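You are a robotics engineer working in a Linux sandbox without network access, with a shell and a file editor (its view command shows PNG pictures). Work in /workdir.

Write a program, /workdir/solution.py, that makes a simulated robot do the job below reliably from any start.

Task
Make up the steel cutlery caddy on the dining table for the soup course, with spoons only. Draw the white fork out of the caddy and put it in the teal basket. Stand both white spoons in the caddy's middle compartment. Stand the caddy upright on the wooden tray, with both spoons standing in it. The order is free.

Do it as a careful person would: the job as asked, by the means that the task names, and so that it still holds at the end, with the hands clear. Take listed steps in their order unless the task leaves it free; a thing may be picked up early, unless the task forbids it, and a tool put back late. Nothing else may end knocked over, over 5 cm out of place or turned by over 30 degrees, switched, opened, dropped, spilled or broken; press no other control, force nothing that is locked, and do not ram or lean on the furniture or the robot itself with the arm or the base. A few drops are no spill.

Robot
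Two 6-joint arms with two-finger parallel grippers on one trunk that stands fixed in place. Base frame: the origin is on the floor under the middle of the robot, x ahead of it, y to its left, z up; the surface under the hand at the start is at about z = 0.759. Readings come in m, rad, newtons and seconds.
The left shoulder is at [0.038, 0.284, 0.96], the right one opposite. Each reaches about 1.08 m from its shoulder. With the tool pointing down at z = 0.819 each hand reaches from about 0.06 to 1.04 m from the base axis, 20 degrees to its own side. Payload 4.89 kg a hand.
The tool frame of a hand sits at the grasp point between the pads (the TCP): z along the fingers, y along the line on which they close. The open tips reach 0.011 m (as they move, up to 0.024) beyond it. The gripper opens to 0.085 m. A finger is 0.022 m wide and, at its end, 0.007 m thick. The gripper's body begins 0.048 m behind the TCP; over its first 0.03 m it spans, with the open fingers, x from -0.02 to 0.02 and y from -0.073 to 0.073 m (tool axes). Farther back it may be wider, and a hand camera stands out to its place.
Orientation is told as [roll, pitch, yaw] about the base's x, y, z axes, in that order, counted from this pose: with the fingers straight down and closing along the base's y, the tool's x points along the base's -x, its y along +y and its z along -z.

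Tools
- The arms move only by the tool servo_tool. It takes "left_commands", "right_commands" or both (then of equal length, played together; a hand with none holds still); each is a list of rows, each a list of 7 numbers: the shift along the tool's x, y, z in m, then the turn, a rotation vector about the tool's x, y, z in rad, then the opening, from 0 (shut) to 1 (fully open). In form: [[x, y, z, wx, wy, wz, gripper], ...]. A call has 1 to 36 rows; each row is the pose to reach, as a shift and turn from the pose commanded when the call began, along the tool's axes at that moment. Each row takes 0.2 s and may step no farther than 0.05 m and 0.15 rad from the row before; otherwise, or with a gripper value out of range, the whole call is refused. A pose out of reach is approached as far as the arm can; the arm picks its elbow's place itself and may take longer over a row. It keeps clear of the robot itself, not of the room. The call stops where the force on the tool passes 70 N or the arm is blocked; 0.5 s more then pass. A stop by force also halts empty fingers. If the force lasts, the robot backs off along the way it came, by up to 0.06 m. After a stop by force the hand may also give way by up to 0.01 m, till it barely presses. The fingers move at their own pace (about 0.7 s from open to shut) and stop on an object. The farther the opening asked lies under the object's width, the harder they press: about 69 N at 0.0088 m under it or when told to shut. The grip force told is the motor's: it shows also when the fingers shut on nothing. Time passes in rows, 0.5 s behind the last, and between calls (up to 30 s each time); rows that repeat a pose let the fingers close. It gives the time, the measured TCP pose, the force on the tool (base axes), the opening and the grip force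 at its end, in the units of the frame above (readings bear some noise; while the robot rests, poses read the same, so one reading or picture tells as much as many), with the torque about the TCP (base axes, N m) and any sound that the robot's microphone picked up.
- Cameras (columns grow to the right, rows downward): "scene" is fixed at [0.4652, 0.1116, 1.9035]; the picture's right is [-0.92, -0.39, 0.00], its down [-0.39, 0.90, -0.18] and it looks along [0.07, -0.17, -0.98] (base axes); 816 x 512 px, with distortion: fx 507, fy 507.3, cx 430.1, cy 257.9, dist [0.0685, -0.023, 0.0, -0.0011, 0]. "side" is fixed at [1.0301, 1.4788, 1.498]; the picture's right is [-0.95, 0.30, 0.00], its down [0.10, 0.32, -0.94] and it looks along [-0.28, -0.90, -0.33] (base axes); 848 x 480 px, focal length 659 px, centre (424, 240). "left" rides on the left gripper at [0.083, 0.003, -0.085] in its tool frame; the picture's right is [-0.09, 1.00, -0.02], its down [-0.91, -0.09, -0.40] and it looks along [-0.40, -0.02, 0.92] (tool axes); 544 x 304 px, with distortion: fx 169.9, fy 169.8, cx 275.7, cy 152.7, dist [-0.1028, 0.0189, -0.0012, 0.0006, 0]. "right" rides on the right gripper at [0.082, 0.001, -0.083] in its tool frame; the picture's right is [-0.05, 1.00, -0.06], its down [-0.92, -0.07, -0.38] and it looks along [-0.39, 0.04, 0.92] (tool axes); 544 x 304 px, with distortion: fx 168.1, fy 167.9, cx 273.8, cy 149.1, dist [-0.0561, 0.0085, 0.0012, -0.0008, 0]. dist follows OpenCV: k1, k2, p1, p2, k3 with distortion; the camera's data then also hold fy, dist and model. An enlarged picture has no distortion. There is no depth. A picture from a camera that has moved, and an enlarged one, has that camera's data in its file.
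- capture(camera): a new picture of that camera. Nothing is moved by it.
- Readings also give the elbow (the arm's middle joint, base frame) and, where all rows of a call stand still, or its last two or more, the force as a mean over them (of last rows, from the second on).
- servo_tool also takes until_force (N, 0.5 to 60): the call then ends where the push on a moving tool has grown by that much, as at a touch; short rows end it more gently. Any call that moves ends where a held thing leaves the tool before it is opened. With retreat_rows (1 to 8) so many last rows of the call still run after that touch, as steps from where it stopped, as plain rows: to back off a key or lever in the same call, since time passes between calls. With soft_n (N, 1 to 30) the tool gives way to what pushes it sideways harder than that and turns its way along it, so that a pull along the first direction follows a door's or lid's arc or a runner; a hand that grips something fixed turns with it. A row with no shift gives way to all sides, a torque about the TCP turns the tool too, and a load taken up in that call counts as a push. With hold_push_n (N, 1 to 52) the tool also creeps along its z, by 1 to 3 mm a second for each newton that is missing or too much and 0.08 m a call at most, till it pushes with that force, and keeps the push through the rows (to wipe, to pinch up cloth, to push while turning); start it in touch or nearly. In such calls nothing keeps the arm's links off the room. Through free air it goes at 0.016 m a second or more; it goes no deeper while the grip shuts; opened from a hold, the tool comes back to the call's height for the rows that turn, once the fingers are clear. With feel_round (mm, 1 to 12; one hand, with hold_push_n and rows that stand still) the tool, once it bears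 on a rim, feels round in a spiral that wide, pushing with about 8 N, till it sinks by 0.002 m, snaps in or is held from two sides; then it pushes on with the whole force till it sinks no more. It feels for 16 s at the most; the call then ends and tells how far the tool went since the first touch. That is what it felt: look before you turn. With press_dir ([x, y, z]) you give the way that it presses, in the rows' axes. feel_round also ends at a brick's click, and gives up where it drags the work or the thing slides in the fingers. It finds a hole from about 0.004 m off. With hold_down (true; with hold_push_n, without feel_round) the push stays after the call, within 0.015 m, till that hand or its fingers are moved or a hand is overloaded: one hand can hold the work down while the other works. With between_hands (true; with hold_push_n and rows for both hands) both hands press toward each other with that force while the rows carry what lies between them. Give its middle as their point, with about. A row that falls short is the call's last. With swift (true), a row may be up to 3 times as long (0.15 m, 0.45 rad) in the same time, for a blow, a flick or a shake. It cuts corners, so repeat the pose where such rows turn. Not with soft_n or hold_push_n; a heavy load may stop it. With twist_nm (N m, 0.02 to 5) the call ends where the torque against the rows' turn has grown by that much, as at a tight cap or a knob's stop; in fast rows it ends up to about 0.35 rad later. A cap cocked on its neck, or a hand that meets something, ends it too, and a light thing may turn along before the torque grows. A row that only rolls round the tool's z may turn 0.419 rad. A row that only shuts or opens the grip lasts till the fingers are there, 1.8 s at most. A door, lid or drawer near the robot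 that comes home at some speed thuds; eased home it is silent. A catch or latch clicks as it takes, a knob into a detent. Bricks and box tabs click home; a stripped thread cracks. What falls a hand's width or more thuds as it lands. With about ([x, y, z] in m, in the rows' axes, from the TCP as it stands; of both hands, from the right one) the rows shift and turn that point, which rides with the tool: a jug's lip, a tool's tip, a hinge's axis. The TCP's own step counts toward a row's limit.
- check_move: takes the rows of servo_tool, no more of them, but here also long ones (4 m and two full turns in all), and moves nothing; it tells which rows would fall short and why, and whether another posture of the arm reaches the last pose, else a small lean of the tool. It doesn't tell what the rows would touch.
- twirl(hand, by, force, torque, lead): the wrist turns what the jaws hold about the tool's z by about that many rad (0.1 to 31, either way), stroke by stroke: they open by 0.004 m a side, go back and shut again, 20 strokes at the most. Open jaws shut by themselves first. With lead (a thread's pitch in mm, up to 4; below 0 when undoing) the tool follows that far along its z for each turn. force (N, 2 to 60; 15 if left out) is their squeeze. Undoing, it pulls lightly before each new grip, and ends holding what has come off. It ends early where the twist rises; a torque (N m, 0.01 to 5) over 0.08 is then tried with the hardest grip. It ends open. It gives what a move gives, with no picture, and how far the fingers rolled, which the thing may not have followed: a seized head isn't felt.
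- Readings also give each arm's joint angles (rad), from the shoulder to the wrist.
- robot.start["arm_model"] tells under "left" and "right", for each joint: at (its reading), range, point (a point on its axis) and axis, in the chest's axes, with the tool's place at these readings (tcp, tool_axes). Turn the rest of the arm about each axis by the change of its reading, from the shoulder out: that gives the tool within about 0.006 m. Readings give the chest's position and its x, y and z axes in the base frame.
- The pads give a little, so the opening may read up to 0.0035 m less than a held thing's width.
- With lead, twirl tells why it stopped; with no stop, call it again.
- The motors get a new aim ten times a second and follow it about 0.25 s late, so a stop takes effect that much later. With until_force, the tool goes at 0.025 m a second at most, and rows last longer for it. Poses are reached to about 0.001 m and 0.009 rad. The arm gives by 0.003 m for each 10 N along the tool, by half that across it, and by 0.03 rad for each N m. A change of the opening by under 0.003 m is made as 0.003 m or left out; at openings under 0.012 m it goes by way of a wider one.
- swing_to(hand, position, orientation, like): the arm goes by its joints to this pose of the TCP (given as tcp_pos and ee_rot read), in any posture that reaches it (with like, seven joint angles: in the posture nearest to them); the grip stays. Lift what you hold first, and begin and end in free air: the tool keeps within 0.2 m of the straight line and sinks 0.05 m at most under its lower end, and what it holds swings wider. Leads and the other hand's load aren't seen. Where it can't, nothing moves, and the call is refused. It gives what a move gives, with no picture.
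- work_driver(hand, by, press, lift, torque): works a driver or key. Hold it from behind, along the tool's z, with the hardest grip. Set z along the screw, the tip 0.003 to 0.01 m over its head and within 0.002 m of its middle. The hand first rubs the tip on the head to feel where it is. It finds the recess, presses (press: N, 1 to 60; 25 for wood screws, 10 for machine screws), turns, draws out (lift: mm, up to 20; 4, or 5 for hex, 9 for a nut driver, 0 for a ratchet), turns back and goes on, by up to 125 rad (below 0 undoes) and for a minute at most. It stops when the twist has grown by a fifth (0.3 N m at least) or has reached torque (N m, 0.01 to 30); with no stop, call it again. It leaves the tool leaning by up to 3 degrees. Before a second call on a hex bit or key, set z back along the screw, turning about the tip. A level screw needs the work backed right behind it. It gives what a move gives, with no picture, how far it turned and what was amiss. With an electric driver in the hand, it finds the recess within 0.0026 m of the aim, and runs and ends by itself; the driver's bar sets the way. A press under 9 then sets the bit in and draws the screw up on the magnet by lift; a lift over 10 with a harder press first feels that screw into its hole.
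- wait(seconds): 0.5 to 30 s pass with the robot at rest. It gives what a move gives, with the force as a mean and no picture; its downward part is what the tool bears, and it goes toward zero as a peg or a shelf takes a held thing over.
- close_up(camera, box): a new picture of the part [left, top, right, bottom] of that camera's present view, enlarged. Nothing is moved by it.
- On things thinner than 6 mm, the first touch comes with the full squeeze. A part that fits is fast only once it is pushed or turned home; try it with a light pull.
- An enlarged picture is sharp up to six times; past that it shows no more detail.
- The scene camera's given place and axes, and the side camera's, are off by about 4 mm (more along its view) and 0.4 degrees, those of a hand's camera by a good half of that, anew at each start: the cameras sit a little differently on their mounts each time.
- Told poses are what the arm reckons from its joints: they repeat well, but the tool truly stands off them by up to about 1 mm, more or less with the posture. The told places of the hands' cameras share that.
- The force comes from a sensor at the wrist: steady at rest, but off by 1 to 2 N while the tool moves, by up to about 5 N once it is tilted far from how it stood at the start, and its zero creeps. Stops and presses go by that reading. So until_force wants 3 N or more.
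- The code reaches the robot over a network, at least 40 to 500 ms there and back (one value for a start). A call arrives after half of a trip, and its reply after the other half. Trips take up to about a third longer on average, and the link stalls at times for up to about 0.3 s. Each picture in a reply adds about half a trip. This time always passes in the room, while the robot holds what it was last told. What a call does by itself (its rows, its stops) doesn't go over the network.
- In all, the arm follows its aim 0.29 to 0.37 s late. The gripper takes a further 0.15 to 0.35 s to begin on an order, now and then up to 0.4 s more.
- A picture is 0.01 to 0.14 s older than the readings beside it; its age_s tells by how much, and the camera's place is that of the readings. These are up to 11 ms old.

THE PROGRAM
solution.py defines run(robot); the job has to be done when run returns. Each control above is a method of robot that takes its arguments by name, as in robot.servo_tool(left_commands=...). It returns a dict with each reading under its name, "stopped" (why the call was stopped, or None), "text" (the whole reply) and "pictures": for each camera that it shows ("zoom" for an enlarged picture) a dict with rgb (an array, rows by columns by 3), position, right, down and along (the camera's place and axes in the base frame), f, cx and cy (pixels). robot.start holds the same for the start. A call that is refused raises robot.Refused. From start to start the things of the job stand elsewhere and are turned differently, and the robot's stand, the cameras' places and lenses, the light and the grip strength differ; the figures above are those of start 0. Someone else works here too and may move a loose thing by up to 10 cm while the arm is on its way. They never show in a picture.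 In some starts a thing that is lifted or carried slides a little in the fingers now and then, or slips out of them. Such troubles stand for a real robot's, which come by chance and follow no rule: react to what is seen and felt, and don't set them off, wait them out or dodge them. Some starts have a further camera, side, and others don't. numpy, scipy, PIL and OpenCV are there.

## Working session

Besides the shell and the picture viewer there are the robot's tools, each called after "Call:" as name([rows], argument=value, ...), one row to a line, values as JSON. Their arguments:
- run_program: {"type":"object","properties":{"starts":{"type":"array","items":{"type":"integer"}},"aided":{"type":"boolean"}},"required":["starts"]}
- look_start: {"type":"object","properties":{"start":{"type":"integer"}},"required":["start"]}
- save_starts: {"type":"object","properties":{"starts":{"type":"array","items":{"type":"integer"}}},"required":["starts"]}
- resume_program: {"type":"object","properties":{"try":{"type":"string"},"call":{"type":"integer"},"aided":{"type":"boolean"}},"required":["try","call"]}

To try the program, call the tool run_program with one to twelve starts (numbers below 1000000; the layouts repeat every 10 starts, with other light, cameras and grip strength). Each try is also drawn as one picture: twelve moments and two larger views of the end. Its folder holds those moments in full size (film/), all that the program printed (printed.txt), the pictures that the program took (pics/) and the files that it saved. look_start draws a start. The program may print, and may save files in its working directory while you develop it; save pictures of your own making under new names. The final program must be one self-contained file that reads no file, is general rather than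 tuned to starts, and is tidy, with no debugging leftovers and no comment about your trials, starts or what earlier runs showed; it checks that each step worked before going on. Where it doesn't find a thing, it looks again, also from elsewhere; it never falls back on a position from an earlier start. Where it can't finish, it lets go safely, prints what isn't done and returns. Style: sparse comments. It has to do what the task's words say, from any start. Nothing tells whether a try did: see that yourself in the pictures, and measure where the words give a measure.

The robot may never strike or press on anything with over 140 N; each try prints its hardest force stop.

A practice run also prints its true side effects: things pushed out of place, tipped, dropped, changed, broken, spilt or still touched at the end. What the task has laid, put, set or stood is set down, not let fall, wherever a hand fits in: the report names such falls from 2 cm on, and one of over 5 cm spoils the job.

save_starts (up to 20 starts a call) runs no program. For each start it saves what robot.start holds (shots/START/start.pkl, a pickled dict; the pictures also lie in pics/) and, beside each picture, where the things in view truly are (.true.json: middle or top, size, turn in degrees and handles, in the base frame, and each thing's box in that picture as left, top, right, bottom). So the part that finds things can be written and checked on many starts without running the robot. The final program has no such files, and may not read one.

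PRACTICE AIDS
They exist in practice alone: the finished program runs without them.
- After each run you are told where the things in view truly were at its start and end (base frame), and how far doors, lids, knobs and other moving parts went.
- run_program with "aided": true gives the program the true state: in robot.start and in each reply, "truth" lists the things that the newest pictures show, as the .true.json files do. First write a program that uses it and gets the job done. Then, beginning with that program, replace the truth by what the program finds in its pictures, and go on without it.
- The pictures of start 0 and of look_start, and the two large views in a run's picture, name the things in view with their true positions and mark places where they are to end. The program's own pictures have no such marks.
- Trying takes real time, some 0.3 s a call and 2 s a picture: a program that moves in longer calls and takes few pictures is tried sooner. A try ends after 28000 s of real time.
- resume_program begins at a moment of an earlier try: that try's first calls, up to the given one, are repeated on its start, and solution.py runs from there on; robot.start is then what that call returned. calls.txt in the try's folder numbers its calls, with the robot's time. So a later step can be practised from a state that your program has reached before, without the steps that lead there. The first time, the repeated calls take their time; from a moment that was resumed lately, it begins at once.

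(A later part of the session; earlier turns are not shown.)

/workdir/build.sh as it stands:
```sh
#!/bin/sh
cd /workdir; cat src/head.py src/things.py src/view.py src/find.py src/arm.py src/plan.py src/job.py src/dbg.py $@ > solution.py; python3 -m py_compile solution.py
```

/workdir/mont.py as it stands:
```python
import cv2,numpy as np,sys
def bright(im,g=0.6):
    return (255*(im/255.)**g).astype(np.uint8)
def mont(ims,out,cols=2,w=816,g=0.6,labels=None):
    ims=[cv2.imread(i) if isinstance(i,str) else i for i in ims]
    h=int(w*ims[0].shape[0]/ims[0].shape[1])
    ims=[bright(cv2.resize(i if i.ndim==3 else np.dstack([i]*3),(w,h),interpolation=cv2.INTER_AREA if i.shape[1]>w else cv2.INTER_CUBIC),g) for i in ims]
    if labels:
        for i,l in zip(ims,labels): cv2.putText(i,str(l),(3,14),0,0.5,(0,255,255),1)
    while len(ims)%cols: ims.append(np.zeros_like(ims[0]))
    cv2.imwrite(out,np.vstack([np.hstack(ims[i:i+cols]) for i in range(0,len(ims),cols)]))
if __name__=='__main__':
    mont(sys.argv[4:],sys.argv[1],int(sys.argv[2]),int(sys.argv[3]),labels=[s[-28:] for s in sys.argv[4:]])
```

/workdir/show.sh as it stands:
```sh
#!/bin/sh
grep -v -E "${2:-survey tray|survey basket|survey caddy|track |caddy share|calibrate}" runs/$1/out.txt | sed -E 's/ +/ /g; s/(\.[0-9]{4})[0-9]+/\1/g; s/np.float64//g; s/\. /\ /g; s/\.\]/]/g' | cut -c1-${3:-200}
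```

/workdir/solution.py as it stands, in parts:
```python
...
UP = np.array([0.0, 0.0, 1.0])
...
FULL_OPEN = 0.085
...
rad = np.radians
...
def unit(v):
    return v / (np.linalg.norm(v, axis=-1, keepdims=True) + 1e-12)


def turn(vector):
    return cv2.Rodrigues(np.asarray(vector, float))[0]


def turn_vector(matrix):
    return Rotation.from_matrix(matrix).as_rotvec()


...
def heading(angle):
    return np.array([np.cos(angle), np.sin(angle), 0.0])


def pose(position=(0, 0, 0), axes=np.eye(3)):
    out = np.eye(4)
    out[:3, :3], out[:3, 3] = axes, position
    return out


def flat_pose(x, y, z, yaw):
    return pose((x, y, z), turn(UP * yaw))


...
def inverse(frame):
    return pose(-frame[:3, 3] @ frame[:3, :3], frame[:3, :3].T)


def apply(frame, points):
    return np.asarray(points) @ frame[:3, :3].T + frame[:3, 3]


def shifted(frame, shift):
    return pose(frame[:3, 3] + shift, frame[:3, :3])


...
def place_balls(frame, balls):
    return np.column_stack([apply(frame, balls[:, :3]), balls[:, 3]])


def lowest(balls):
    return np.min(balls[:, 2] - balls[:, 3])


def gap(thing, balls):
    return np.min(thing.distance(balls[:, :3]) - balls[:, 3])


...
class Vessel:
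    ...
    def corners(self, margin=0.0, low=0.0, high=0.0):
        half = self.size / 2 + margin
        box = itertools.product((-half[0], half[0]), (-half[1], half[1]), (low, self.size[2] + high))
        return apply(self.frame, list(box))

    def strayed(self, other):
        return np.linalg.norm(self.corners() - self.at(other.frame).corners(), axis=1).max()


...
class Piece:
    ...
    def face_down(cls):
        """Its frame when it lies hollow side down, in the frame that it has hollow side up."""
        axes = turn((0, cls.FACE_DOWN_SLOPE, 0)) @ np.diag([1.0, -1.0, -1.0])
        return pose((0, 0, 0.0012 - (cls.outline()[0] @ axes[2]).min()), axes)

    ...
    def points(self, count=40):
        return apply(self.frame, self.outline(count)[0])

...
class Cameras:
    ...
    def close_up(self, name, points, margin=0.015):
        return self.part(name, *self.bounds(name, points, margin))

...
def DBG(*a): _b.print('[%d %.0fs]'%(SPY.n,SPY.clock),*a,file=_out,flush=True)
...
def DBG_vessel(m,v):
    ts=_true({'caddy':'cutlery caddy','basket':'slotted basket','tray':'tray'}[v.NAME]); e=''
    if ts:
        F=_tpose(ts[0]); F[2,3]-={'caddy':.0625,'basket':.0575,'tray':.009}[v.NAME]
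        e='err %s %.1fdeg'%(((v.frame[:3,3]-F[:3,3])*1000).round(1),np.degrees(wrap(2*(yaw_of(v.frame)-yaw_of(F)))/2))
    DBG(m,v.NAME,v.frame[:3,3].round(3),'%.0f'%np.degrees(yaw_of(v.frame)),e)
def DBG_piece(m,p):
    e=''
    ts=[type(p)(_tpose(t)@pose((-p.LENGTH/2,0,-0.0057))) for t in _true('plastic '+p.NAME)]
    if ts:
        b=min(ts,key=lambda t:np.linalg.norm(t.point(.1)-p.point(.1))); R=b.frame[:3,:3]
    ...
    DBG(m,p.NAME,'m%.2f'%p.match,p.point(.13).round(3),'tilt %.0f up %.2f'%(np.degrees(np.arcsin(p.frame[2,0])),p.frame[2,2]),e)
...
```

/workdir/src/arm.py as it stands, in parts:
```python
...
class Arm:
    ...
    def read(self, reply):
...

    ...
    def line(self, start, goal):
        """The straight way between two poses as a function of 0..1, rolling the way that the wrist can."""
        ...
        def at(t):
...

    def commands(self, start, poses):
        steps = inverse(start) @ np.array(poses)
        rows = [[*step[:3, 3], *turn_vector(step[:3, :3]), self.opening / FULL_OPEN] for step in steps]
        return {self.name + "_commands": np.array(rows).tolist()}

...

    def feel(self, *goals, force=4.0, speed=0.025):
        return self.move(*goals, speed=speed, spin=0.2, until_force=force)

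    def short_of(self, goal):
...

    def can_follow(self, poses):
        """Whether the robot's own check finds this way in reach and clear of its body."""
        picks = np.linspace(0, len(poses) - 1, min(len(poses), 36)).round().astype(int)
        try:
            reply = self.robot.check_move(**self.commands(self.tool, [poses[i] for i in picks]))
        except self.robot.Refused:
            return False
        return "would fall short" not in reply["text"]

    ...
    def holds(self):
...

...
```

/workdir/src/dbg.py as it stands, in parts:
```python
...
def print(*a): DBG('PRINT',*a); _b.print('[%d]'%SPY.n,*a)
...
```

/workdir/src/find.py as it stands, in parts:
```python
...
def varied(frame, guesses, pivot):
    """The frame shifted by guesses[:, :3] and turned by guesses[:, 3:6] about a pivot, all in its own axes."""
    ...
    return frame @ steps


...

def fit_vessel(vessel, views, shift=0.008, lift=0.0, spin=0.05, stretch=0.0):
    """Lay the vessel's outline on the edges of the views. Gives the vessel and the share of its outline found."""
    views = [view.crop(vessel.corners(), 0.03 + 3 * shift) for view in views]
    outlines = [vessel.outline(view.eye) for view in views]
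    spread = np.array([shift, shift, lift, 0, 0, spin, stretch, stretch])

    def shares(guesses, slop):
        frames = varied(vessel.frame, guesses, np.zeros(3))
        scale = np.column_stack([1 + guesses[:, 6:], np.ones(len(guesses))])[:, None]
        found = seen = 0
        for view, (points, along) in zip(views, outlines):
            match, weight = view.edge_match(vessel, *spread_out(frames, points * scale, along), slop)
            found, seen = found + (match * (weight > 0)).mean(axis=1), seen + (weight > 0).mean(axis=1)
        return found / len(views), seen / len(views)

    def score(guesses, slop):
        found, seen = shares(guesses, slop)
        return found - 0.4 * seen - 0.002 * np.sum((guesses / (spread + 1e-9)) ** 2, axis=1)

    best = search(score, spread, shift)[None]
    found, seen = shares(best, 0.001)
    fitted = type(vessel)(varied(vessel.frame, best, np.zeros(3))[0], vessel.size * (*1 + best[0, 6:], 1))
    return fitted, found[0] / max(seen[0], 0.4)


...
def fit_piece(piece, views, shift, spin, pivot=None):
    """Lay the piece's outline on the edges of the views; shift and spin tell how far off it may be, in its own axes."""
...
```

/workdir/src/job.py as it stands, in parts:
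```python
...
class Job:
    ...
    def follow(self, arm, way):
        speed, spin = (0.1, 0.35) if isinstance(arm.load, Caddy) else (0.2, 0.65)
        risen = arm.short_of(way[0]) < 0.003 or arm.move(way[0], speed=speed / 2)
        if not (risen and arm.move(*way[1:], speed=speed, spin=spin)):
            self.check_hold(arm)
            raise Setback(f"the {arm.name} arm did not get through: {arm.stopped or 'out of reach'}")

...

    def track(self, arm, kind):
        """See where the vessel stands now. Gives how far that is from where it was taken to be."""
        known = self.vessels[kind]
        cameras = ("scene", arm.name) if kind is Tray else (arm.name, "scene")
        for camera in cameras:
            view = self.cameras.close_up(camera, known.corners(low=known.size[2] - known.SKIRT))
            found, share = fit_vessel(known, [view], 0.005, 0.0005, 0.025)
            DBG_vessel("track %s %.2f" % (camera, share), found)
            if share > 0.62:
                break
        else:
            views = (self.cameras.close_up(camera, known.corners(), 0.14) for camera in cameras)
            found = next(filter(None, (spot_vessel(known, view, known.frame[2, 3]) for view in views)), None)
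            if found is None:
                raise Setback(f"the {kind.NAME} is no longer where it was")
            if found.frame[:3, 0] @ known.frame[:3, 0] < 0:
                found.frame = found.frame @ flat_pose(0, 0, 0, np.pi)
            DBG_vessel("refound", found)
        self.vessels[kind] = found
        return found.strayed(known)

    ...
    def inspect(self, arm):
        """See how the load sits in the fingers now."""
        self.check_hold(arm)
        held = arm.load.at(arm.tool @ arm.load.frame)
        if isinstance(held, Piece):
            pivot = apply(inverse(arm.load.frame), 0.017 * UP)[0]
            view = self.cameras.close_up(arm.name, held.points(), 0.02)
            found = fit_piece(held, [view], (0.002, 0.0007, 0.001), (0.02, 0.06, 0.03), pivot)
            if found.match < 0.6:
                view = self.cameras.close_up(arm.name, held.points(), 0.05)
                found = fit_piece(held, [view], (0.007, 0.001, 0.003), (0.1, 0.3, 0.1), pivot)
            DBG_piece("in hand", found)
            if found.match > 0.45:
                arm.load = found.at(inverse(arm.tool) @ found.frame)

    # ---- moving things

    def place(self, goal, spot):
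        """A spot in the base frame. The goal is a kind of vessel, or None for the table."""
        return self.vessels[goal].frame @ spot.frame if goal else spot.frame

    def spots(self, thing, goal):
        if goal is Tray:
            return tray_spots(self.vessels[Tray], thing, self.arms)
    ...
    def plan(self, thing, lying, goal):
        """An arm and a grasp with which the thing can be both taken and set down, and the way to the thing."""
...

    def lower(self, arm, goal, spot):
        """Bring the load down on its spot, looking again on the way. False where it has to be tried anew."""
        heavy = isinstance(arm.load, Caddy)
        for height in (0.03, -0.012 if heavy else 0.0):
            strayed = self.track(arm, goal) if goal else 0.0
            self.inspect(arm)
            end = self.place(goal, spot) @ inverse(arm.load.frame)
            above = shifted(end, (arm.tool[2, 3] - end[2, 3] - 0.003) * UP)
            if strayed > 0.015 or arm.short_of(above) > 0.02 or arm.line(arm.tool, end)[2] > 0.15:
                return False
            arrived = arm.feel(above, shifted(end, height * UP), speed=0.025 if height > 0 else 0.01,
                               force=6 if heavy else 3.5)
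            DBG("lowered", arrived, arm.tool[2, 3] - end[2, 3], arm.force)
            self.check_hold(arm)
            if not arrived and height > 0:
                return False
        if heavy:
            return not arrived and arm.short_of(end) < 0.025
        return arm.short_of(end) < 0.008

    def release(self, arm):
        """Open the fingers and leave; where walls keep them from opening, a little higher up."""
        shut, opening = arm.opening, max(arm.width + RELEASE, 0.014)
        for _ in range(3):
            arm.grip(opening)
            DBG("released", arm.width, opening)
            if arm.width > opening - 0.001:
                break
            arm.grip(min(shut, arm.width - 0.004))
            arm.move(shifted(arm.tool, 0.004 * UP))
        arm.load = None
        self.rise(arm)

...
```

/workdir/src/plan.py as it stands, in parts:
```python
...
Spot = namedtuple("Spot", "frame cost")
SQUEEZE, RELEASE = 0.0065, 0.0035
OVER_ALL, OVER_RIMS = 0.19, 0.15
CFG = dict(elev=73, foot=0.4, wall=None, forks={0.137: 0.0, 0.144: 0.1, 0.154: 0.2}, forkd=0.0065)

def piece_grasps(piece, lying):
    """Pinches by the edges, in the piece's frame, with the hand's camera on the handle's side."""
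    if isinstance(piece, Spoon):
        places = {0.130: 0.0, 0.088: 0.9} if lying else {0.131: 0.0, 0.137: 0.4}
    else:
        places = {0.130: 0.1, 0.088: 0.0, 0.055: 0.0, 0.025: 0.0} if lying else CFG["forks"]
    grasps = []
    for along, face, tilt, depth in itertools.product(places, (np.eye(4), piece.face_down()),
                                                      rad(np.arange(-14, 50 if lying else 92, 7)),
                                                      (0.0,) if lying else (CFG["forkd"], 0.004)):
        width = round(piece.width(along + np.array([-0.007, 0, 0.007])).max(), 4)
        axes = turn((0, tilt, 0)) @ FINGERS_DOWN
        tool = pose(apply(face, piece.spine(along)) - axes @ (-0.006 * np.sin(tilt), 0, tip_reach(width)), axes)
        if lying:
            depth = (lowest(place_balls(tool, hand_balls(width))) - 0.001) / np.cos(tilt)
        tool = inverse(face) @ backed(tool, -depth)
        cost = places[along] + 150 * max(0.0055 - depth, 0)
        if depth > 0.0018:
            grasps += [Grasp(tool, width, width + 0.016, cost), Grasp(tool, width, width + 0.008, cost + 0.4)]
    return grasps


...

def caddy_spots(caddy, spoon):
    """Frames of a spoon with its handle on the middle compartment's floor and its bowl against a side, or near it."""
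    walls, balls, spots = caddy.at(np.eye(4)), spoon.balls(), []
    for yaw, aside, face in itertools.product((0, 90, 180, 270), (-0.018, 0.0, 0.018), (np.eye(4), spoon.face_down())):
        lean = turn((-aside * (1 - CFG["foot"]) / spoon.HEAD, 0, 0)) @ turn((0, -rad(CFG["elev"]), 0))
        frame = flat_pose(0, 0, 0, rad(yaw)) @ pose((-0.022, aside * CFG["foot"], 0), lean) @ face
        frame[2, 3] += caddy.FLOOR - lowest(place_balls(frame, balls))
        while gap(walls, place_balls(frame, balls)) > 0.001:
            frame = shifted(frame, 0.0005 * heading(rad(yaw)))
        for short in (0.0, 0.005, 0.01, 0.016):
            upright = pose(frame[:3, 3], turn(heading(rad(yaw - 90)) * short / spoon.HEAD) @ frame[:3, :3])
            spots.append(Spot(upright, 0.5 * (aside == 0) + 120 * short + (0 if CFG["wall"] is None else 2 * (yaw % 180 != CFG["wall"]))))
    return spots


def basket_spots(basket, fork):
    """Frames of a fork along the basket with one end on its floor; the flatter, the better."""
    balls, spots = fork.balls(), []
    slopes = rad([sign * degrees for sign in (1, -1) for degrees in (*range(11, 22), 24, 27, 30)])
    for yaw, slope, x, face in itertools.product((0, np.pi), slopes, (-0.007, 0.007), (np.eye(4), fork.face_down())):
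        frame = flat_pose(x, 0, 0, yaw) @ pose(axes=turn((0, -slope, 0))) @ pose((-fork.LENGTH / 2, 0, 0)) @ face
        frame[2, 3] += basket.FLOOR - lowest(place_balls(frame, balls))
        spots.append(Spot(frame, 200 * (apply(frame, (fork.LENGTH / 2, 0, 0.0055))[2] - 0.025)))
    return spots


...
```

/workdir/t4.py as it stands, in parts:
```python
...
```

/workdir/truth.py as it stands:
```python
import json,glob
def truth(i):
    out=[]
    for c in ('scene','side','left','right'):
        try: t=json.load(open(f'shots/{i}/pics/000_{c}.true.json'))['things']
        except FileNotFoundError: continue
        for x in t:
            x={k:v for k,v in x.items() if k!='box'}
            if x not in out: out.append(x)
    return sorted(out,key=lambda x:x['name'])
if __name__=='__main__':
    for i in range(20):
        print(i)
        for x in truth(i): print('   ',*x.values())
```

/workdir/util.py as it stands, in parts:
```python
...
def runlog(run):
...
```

```bash
cd /workdir && grep -c REFUSED runs/009*/out.txt; ./show.sh 009_start4 'survey|track |caddy share|calibrate|lowered True|servo_tool|guesses|released|recheck spoon|examined'; echo;  ./show.sh 009_start2 'survey|track |caddy share|calibrate|lowered True|servo_tool|guesses|released|recheck spoon|examined|check_move|fork|in hand' | tail -22
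```

```text
runs/009_start2/out.txt:0
runs/009_start4/out.txt:0
runs/009_start5/out.txt:0
[17 17s] contents [529, 322, 410] ['0.16', '0.00', '0.00', '0.21', '0.00', '0.00'] 0.6844
[17 17s] standing head[-59 -41 132] foot[-62 4 10] fork m0.68 [ 0.727 -0.149 0.893] tilt 69 up 0.36 err head[-2 0 -0] foot[-2 -2 0] true tilt 69
[18 17s] plan 2.66 right pad [153 0 10] open 0.038 lean 48 -> 6 slack 0.64 0.46 spot [86 -0 3] yaw 180 elev 15
[21 35s] recheck fork m0.71 [ 0.727 -0.149 0.894] tilt 68 up 0.37 err head[-1 0 0] foot[-1 -1 2] true tilt 69
[24 38s] recheck fork m0.71 [ 0.727 -0.149 0.895] tilt 68 up 0.38 err head[-0 0 1] foot[-0 -0 3] true tilt 69
[26 44s] gripped 0.022 23.8 0.0222
[29 49s] in hand fork m0.68 [ 0.729 -0.148 1.065] tilt 71 up 0.33 err head[ 1 -0 -1] foot[ 1 -1 -5] true tilt 69
[31 54s] plan 2.20 right pad [152 0 10] open 0.022 lean 8 -> 8 slack 0.72 0.48 spot [86 -0 3] yaw 180 elev 16
[33 54s] in hand fork m0.79 [ 0.536 -0.332 0.982] tilt 15 up 0.97 err head[-1 0 -1] foot[-1 -1 -1] true tilt 15
[36 62s] in hand fork m0.84 [ 0.536 -0.33 0.836] tilt 14 up 0.97 err head[-0 -0 1] foot[-0 -1 5] true tilt 16
[56 88s] in basket [(0.86)]
[60 94s] plan 0.77 right pad [126 0 10] open 0.050 lean 35 -> 38 slack 0.71 0.73 spot [ 7 -5 10] yaw -75 elev 72
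[66 114s] gripped 0.0344 28.2 0.0342
[69 119s] in hand spoon m0.83 [0.357 0.175 0.954] tilt 0 up 1.00 err head[-1 0 3] foot[-1 -1 2] true tilt 0
[71 124s] plan 0.66 right pad [127 0 10] open 0.034 lean 38 -> 38 slack 0.90 0.73 spot [ 7 -5 10] yaw -75 elev 72
[73 124s] in hand spoon m0.86 [ 0.697 -0.078 1.069] tilt 72 up 0.29 err head[-1 2 1] foot[-1 -2 3] true tilt 73
[76 131s] in hand spoon m0.82 [ 0.698 -0.079 0.928] tilt 72 up 0.30 err head[-1 3 1] foot[-1 -0 4] true tilt 73
[93 155s] contents [661, 330, 459] ['0.00', '0.27', '0.16'] 0.7697
[93 155s] contents [0, 89, 18] ['0.00', '0.00', '0.00'] None
[93 155s] standing head[ 17 -36 135] foot[ 5 -4 9] spoon m0.77 [ 0.7 -0.078 0.897] tilt 71 up 0.31 err head[-2 2 -1] foot[-2 -1 3] true tilt 73
[99 172s] check_move left hand would fall short: row 13, 14, 15 (row 13: joint 6 at its end (1 is at the shoulder); short by 0.01 m and 0.942 rad; another posture of the arm reaches the last pose)
[101 172s] check_move left hand would fall short: row 13, 14, 15 (row 13: joint 6 at its end (1 is at the shoulder); short by 0.011 m and 1.152 rad; another posture of the arm reaches the last pose)
[103 172s] check_move left hand would fall short: row 13, 14, 15 (row 13: joint 6 at its end (1 is at the shoulder); short by 0.01 m and 0.942 rad; another posture of the arm reaches the last pose)
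[105 172s] plan 1.68 left pad [125 0 11] open 0.050 lean 42 -> 31 slack 0.87 1.11 spot [-4 0 10] yaw 180 elev 73
[111 190s] gripped 0.0344 28.4 0.0342
[114 195s] in hand spoon m0.78 [ 0.48 -0.007 0.952] tilt -1 up 1.00 err head[ 0 -0 -1] foot[0 0 4] true tilt 1
[116 198s] plan 1.48 left pad [126 0 12] open 0.034 lean 32 -> 32 slack 0.91 1.12 spot [-4 0 10] yaw 180 elev 73
[118 198s] in hand spoon m0.75 [ 0.679 -0.133 1.071] tilt 74 up 0.27 err head[ 1 -1 2] foot[1 1 2] true tilt 74
[121 206s] in hand spoon m0.82 [ 0.68 -0.135 0.929] tilt 79 up 0.18 err head[-1 -2 4] foot[ 1 2 -10] true tilt 73
[138 231s] contents [1580, 917, 1042] ['0.13', '0.30', '0.16'] 0.7969
[138 231s] contents [852, 574, 543] ['0.13', '0.26', '0.00'] 0.7276
[138 231s] standing head[ 24 -35 134] foot[ 6 -3 9] spoon m0.80 [ 0.698 -0.076 0.896] tilt 70 up 0.33 err head[-3 1 -1] foot[-3 -1 4] true tilt 72
[138 231s] standing head[-33 -0 136] foot[-4 -3 9] spoon m0.73 [ 0.682 -0.14 0.898] tilt 73 up 0.28 err head[-3 -1 0] foot[-3 0 1] true tilt 74
[139 231s] check_move right hand would fall short: row 6, 7, 8, 9, 10, 11, 12, 13 (row 6: joint 6 at its end (1 is at the shoulder); short by 0.007 m and 1.71 rad; another posture of the arm reaches t
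[140 231s] check_move right hand would fall short: row 16, 17, 18 (row 16: joint 6 at its end (1 is at the shoulder); short by 0.003 m and 1.71 rad; another posture of the arm reaches the last pose)
[141 231s] plan 2.37 right pad [ 0 43 100] open 0.018 lean 0 -> 0 slack 0.96 0.43 spot [-5 55 9] yaw 0 elev 0
[147 254s] gripped 0.0041 37.9 0.004
[151 261s] plan 0.67 right pad [ 0 43 100] open 0.004 lean 0 -> 0 slack 0.32 0.44 spot [-5 55 9] yaw 0 elev 0
[155 268s] lowered False 0.0008 [ 0.1 -0.2 -1.5]
[171 289s] contents [1990, 1673, 1871] ['0.10', '0.37', '0.10'] 0.6281
[171 289s] contents [838, 342, 623] ['0.10', '0.23', '0.00'] 0.6803
[171 289s] standing head[ 16 -27 117] foot[-26 35 10] spoon m0.63 [ 0.911 -0.054 0.887] tilt 51 up 0.62 err head[-1 0 -3] foot[-0 -3 -4] true tilt 51
[171 289s] standing head[-35 -3 131] foot[11 -2 9] spoon m0.68 [ 0.903 -0.11 0.9 ] tilt 73 up -0.29 err head[-8 2 -4] foot[-7 -1 15] true tilt 74
[173 303s] END [('plastic fork', 0), ('plastic spoon', 74), ('plastic spoon', 51)] cpu 56
[173 303s] PRINT Done.

[671 332s] plan 0.69 left pad [126 -0 11] open 0.034 lean 39 -> 39 slack 0.21 0.55 spot [ 7 5 10] yaw 75 elev 72
[693 370s] contents [1238, 1207, 1518] ['0.14', '0.36', '0.16', '0.24', '0.10', '0.04'] 0.7972
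[693 370s] contents [557, 415, 576] ['0.14', '0.00', '0.00', '0.24', '0.00', '0.00'] 0.6612
[693 370s] standing head[ 13 28 120] foot[ 9 -41 10] spoon m0.80 [ 0.724 -0.21 0.882] tilt 54 up 0.59 err head[-2 -1 -0] foot[-2 -3 -1] true tilt 54
[707 400s] plan 1.64 left pad [126 0 10] open 0.050 lean 35 -> 38 slack 0.81 0.74 spot [-4 0 10] yaw 180 elev 73
[713 418s] gripped 0.0339 39.7 0.0342
[718 430s] plan 1.53 left pad [126 -0 10] open 0.034 lean 38 -> 38 slack 0.54 0.75 spot [-4 0 10] yaw 180 elev 73
[728 445s] plan 1.46 left pad [124 1 9] open 0.034 lean 38 -> 38 slack 0.44 0.67 spot [-4 0 10] yaw 180 elev 73
[750 482s] contents [1985, 1894, 2143] ['0.14', '0.38', '0.11', '0.22', '0.15', '0.04'] 0.7988
[750 482s] contents [1281, 963, 1182] ['0.14', '0.30', '0.00', '0.22', '0.15', '0.00'] 0.7919
[750 482s] contents [262, 462, 578] ['0.20', '0.00', '0.00'] 0.6507
[750 482s] standing head[ 13 28 120] foot[ 8 -41 10] spoon m0.80 [ 0.725 -0.21 0.881] tilt 54 up 0.59 err head[-2 -0 -0] foot[-2 -2 -1] true tilt 54
[750 482s] standing head[-33 0 136] foot[-2 -0 9] spoon m0.79 [ 0.778 -0.201 0.897] tilt 73 up 0.30 err head[-2 1 -0] foot[-3 0 3] true tilt 74
[759 482s] plan 3.75 right pad [28 -8 97] open 0.018 lean 30 -> 30 slack 0.88 0.16 spot [-10 28 9] yaw 30 elev 0
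[765 520s] gripped 0.0027 61.6 0.003
[769 528s] plan 1.02 right pad [28 -9 97] open 0.003 lean 30 -> 30 slack 0.15 0.15 spot [-10 28 9] yaw 30 elev 0
[773 535s] lowered False 0.0104 [ 0.3 0.5 -0.4]
[789 559s] contents [1870, 2447, 2476] ['0.15', '0.39', '0.07', '0.36', '0.15', '0.04'] 0.7675
[789 559s] contents [651, 1425, 1209] ['0.15', '0.23', '0.05', '0.35', '0.07', '0.04'] 0.7210
[789 559s] contents [358, 750, 402] ['0.00', '0.23', '0.05'] 0.8073
[789 559s] standing head[-28 -0 127] foot[28 -0 10] spoon m0.77 [ 1.012 -0.104 0.896] tilt 61 up 0.49 err head[-3 -0 -1] foot[-3 0 -0] true tilt 61
[789 559s] standing head[ 12 28 120] foot[ 8 -41 10] spoon m0.81 [ 0.968 -0.083 0.889] tilt 54 up 0.59 err head[-3 -1 -2] foot[-3 -1 -2] true tilt 54
```

```bash
cd /workdir && cat > sp.py <<'E'
from util import *
import sys
for run in sys.argv[1:]:
    last=None; print(run)
    for n,k,a,r in runlog(run):
        if k!='servo_tool' or 'truth' not in r: continue
        c=[t for t in r['truth'] if t['name']=='cutlery caddy']
        if not c: continue
        s=[t['tilt'] for t in r['truth'] if t['name']=='plastic spoon' and np.linalg.norm(np.array(t['centre'])-c[0]['centre'])<0.05]
        key=(tuple(s),c[0]['tilt'],r['left_grasp_force']>5,r['right_grasp_force']>5)
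        if key!=last and s: print(' ',n,r['clock'],s,'caddy',c[0]['centre'],c[0]['tilt'],c[0]['foot_top_z'],'w',r['left_width'],r['right_width'])
        last=key
E
python3 sp.py 009_start2 009_start4; ./show.sh 009_start2 xxx | grep -E '^\[6(7[1-9]|8[0-9])|^\[7(19|2[0-9]|3[0-5]) '
```

```text
009_start2
  677 345.5 [70] caddy [0.748, -0.19, 0.825] 0 [0.762, 0.888] w 0.0343 0.085
  678 347.3 [54] caddy [0.747, -0.189, 0.825] 0 [0.762, 0.887] w 0.0378 0.085
  713 418.4 [54] caddy [0.747, -0.189, 0.825] 0 [0.762, 0.887] w 0.0339 0.085
  734 458.8 [66, 54] caddy [0.748, -0.19, 0.825] 0 [0.762, 0.887] w 0.0339 0.085
  735 460.6 [74, 54] caddy [0.748, -0.19, 0.825] 0 [0.762, 0.887] w 0.0374 0.085
  765 519.8 [74, 54] caddy [0.749, -0.19, 0.825] 0 [0.762, 0.887] w 0.0374 0.0027
  769 528.2 [74, 50] caddy [0.997, -0.081, 0.888] 4 [0.823, 0.954] w 0.0374 0.0027
  771 531.2 [74, 51] caddy [0.996, -0.081, 0.855] 3 [0.79, 0.92] w 0.0374 0.0027
  774 537.3 [61, 54] caddy [0.998, -0.08, 0.833] 0 [0.771, 0.896] w 0.0374 0.014
009_start4
  77 135.4 [73] caddy [0.671, -0.106, 0.825] 0 [0.763, 0.888] w 0.0853 0.0344
  78 137.1 [73] caddy [0.671, -0.106, 0.825] 0 [0.763, 0.888] w 0.0853 0.0379
  111 189.9 [73] caddy [0.671, -0.106, 0.825] 0 [0.763, 0.888] w 0.0344 0.0848
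  122 210.7 [66, 72] caddy [0.672, -0.109, 0.825] 0 [0.763, 0.888] w 0.034 0.0848
  123 212.6 [74, 72] caddy [0.672, -0.109, 0.825] 0 [0.763, 0.888] w 0.0379 0.0848
  147 253.5 [74, 51] caddy [0.672, -0.109, 0.825] 0 [0.763, 0.888] w 0.0379 0.0041
  148 255.6 [74, 50] caddy [0.671, -0.11, 0.865] 0 [0.802, 0.928] w 0.0379 0.0041
  153 263.4 [74, 51] caddy [0.892, -0.078, 0.864] 0 [0.801, 0.927] w 0.0379 0.0041
  156 269.9 [74, 51] caddy [0.891, -0.078, 0.834] 0 [0.772, 0.897] w 0.0379 0.014
[671 332s] plan 0.69 left pad [126 -0 11] open 0.034 lean 39 -> 39 slack 0.21 0.55 spot [ 7 5 10] yaw 75 elev 72
[672 332s] track left 0.93 caddy [ 0.747 -0.189 0.761] 160 err [-0.7 1.2 -1.5] 0.6deg
[673 332s] in hand spoon m0.87 [ 0.718 -0.214 1.07 ] tilt 73 up 0.28 err head[-1 -1 0] foot[-1 1 3] true tilt 74
[674 340s] lowered True 0.0302 [ 0.7 1 -0.9]
[675 340s] track left 0.67 caddy [ 0.747 -0.19 0.761] 159 err [-0.6 -0.1 -2 ] 0.4deg
[676 340s] in hand spoon m0.83 [ 0.719 -0.214 0.928] tilt 75 up 0.23 err head[-1 -2 0] foot[-1 3 -5] true tilt 73
[677 346s] lowered True 0.0002 [0.2 1.4 0 ]
[678 347s] released 0.0378 0.0378
[719 430s] track left 0.81 caddy [ 0.747 -0.19 0.761] 159 err [ 0.4 -1.3 -1.3] 0.2deg
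[720 430s] in hand spoon m0.79 [ 0.775 -0.199 1.071] tilt 73 up 0.28 err head[-2 1 1] foot[-2 -2 3] true tilt 74
[721 438s] lowered True 0.0290 [ 1.3 1.1 -1.5]
[722 438s] track left 0.81 caddy [ 0.751 -0.191 0.761] 159 err [ 4 -2.1 -1.9] 0.1deg
[723 438s] in hand spoon m0.82 [ 0.776 -0.202 0.928] tilt 80 up 0.17 err head[-2 1 2] foot[ 0 -4 -13] true tilt 73
[726 443s] in hand spoon m0.80 [ 0.776 -0.205 1.073] tilt 73 up 0.28 err head[-1 2 2] foot[-1 -1 2] true tilt 73
[728 445s] plan 1.46 left pad [124 1 9] open 0.034 lean 38 -> 38 slack 0.44 0.67 spot [-4 0 10] yaw 180 elev 73
[729 445s] track left 0.79 caddy [ 0.748 -0.19 0.761] 159 err [ 1 -1.2 -1.8] 0.2deg
[730 445s] in hand spoon m0.79 [ 0.782 -0.202 1.069] tilt 73 up 0.30 err head[-0 0 2] foot[-0 -1 2] true tilt 73
[731 453s] lowered True 0.0307 [ 0.6 0.8 -1.3]
[732 453s] track left 0.80 caddy [ 0.75 -0.19 0.761] 159 err [ 2.9 -1.4 -1.8] 0.1deg
[733 453s] in hand spoon m0.82 [ 0.776 -0.202 0.928] tilt 80 up 0.17 err head[-1 0 3] foot[ 1 -0 -13] true tilt 73
[734 459s] lowered True 0.0011 [0.3 1.1 0.8]
[735 461s] released 0.0374 0.0374
```

```bash
cd /workdir && ls -l --time-style=full-iso runs/009_start*/{solution.py,film.png} | awk '{print $7,$9}'; python3 - <<'E'
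a=open('src/arm.py').read()
i=a.index('    def commands('); k=a.index('    def feel(')
a=a[:i]+'''    def commands(self, poses):
        rows = [np.zeros(7)]
        for step in inverse(self.tool) @ np.array(poses):
            spin = turn_vector(step[:3, :3])
            spin = min(spin, spin - 2 * np.pi * unit(spin), key=lambda same: np.linalg.norm(same - rows[-1][3:6]))
            rows.append(np.array([*step[:3, 3], *spin, self.opening / FULL_OPEN]))
        return {self.name + "_commands": np.array(rows[1:]).tolist()}

    def play(self, poses, **options):
        self.read(self.robot.servo_tool(**self.commands(poses), **options))
        return not self.stopped and self.short_of(poses[-1]) < 0.008

    def move(self, *goals, speed=0.2, spin=0.6, **options):
        """Go through the goals, easing in and out of each call; False where the move was stopped or fell short."""
        legs = [self.line(start, goal) for start, goal in zip((self.tool, *goals), goals)]
        times = np.cumsum([0] + [max(distance / speed, angle / spin, 0.001) for _, distance, angle in legs])
        longest = 6.6 if sum(leg[2] for leg in legs) < 2.8 else min(6.6, 2.8 / spin)
        calls = np.linspace(0, times[-1], int(times[-1] / longest) + 2)
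        for begin, end in zip(calls, calls[1:]):
            rows = np.arange(int((end - begin) / 0.2) + 3)
            pace = np.minimum(np.minimum(rows, rows[::-1]) + 1, 3)
            marks = np.interp(begin + (end - begin) * np.cumsum(pace) / pace.sum(), times, range(len(times))) - 1e-9
            if not self.play([legs[int(mark)][0](mark % 1) for mark in marks], **options):
                return False
        return True

'''+a[k:]
a=a.replace("self.commands(self.tool, [poses[i] for i in picks])","self.commands([poses[i] for i in picks])")
open('src/arm.py','w').write(a)

f=open('src/find.py').read()
f=f.replace("spin=0.05, stretch=0.0):","spin=0.05, stretch=0.0, tilt=0.0):").replace("[shift, shift, lift, 0, 0, spin, stretch, stretch]","[shift, shift, lift, tilt, tilt, spin, stretch, stretch]")
f=f.replace("varied(vessel.frame, guesses, np.zeros(3))","varied(vessel.frame, guesses, vessel.size * UP)").replace("varied(vessel.frame, best, np.zeros(3))","varied(vessel.frame, best, vessel.size * UP)")
open('src/find.py','w').write(f)

p=open('src/plan.py').read()
i=p.index('def caddy_spots'); j=p.index('def basket_spots')
p=p[:i]+'''def caddy_spots(caddy, spoon):
    """Frames of a spoon with its handle on the middle compartment's floor and its bowl against a side, or near it.

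    The dividers are the better sides: between them it stays steep even if its handle slides.
    """
    walls, balls, spots = caddy.at(np.eye(4)), spoon.balls(), []
    for yaw, aside, face in itertools.product((0, 90, 180, 270), (-0.018, -0.008, 0.0, 0.008, 0.018),
                                              (np.eye(4), spoon.face_down())):
        frame = flat_pose(0, 0, 0, rad(yaw)) @ pose((-0.022, aside, 0), turn((0, -rad(CFG["elev"]), 0))) @ face
        frame[2, 3] += caddy.FLOOR - lowest(place_balls(frame, balls))
        while gap(walls, place_balls(frame, balls)) > 0.001:
            frame = shifted(frame, 0.0005 * heading(rad(yaw)))
        spots += [Spot(shifted(frame, -short * heading(rad(yaw))), 1.5 * bool(yaw % 180) + 60 * short + 60 * abs(abs(aside) - CFG["aside"]))
                  for short in (0.0, 0.005, 0.01, 0.015)]
    return spots


'''+p[j:]
p=p.replace("elev=73, foot=0.4, wall=None,","elev=73, aside=0.0,").replace("{0.130: 0.0, 0.088: 0.9}","{0.130: 0.0, 0.135: 0.2, 0.088: 1.5}")
p=p.replace("SQUEEZE, RELEASE = 0.0065, 0.0035","SQUEEZE, RELEASE = 0.007, 0.0035")
open('src/plan.py','w').write(p)

j=open('src/job.py').read()
j=j.replace("(0.2, 0.65)","(0.2, 0.6)")
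i=j.index('        if isinstance(held, Piece):'); k=j.index('    # ---- moving things')
j=j[:i]+'''        if isinstance(held, Caddy):
            view = self.cameras.close_up(arm.name, held.corners(low=0.11))
            found, share = fit_vessel(held, [view], 0.004, 0.004, 0.02, tilt=0.05)
            DBG_vessel("in hand %.2f strayed %.4f tilt %.1f" % (share, found.strayed(held), np.degrees(np.arccos(min(1, found.frame[2, 2])))), found)
            if share < 0.7 or found.strayed(held) < 0.005:
                return
        else:
            pivot = apply(inverse(arm.load.frame), 0.017 * UP)[0]
            view = self.cameras.close_up(arm.name, held.points(), 0.02)
            found = fit_piece(held, [view], (0.002, 0.0007, 0.001), (0.02, 0.06, 0.03), pivot)
            if found.match < 0.62:
                view = self.cameras.close_up(arm.name, held.points(), 0.05)
                wider = fit_piece(held, [view], (0.007, 0.001, 0.003), (0.1, 0.3, 0.1), pivot)
                found = max(found, wider, key=lambda piece: piece.match)
            DBG_piece("in hand", found)
            if found.match < 0.45:
                return
        arm.load = found.at(inverse(arm.tool) @ found.frame)

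'''+j[k:]
i=j.index('    def lower('); k=j.index('    def release(')
j=j[:i]+'''    def lower(self, arm, goal, spot):
        """Bring the load down on its spot, looking again on the way. False where it has to be tried anew."""
        if goal and self.track(arm, goal) > 0.015:
            return False
        self.inspect(arm)
        end = self.place(goal, spot) @ inverse(arm.load.frame)
        above = shifted(end, (arm.tool[2, 3] - end[2, 3] - 0.003) * UP)
        if arm.short_of(above) > 0.02 or arm.line(arm.tool, end)[2] > 0.15:
            return False
        if not arm.feel(above, shifted(end, 0.025 * UP)) or (goal and self.track(arm, goal, 0.008) > 0.008):
            return False
        if goal is Tray:
            touched = not arm.feel(shifted(end, -0.012 * UP), force=6, speed=0.01)
            DBG("lowered", touched, arm.tool[2, 3] - end[2, 3], arm.force)
            return touched and arm.holds()
        arm.feel(end, force=3.5, speed=0.01)
        DBG("lowered", arm.stopped is not None, arm.tool[2, 3] - end[2, 3], arm.force)
        return arm.short_of(end) < 0.008 and arm.holds()

'''+j[k:]
j=j.replace("    def track(self, arm, kind):","    def track(self, arm, kind, ignored=0.0):").replace('''        self.vessels[kind] = found
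        return found.strayed(known)''','''        if found.strayed(known) > ignored:
            self.vessels[kind] = found
        return found.strayed(known)''')
open('src/job.py','w').write(j)
E
(python3 t4.py 0 1 2 3 4 > /tmp/a 2>&1 & python3 t4.py 5 6 7 8 9 > /tmp/b 2>&1; wait); cat /tmp/a /tmp/b | grep -E "elev 7|layout|SPOON|FAIL|Error" | sed -E 's/ +/ /g; s/open 0.0..//; s/slack [0-9. ]*//'; ./build.sh
```

```text
00:00:00.000000000 runs/009_start2/film.png
03:52:41.752541190 runs/009_start2/solution.py
00:00:00.000000000 runs/009_start4/film.png
03:52:42.821026266 runs/009_start4/solution.py
00:00:00.000000000 runs/009_start5/film.png
03:52:41.890086781 runs/009_start5/solution.py
== layout 0
plan 0.53 left pad [126. 0. 10.]  lean 35 -> 38 spot [ 4. 0. 10.] yaw 0 elev 73
plan 1.40 left pad [125. 0. 11.]  lean 42 -> 31 spot [-4. 0. 10.] yaw 180 elev 73
== layout 1
plan 0.60 right pad [126. 0. 10.]  lean 35 -> 38 spot [-4. 0. 10.] yaw 180 elev 73
plan 2.16 right pad [126. 0. 10.]  lean 35 -> 38 spot [11. -0. 10.] yaw 180 elev 73
== layout 2
plan 0.64 right pad [126. 0. 10.]  lean 35 -> 38 spot [ 4. 0. 10.] yaw 0 elev 73
plan 2.21 left pad [126. 0. 10.]  lean 35 -> 38 spot [-11. 0. 10.] yaw 0 elev 73
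== layout 3
plan 1.48 left pad [127. 0. 9.]  lean 21 -> 52 spot [-4. 0. 10.] yaw 180 elev 73
plan 2.15 left pad [126. 0. 10.]  lean 35 -> 38 spot [11. -0. 10.] yaw 180 elev 73
== layout 4
plan 0.57 left pad [126. 0. 10.]  lean 35 -> 38 spot [ 4. 0. 10.] yaw 0 elev 73
plan 1.14 right pad [126. 0. 10.]  lean 35 -> 38 spot [-4. 0. 10.] yaw 180 elev 73
== layout 5
plan 0.65 right pad [126. 0. 10.]  lean 35 -> 38 spot [-4. 0. 10.] yaw 180 elev 73
plan 1.45 right pad [126. 0. 10.]  lean 35 -> 38 spot [ 4. 0. 10.] yaw 0 elev 73
== layout 6
plan 0.75 left pad [126. 0. 10.]  lean 35 -> 38 spot [ 4. 0. 10.] yaw 0 elev 73
plan 2.10 left pad [126. 0. 10.]  lean 35 -> 38 spot [-11. 0. 10.] yaw 0 elev 73
== layout 7
plan 4.10 left pad [85. 0. 11.]  lean 35 -> 38 spot [-0. -6. 10.] yaw -90 elev 73
plan 2.00 left pad [130. 0. 11.]  lean 49 -> 24 spot [ 4. 8. 10.] yaw 0 elev 73
== layout 8
plan 0.58 right pad [126. 0. 10.]  lean 35 -> 38 spot [-4. 0. 10.] yaw 180 elev 73
SPOON relocate True
== layout 9
plan 0.82 right pad [126. 0. 10.]  lean 35 -> 38 spot [-4. 0. 10.] yaw 180 elev 73
SPOON relocate True
```

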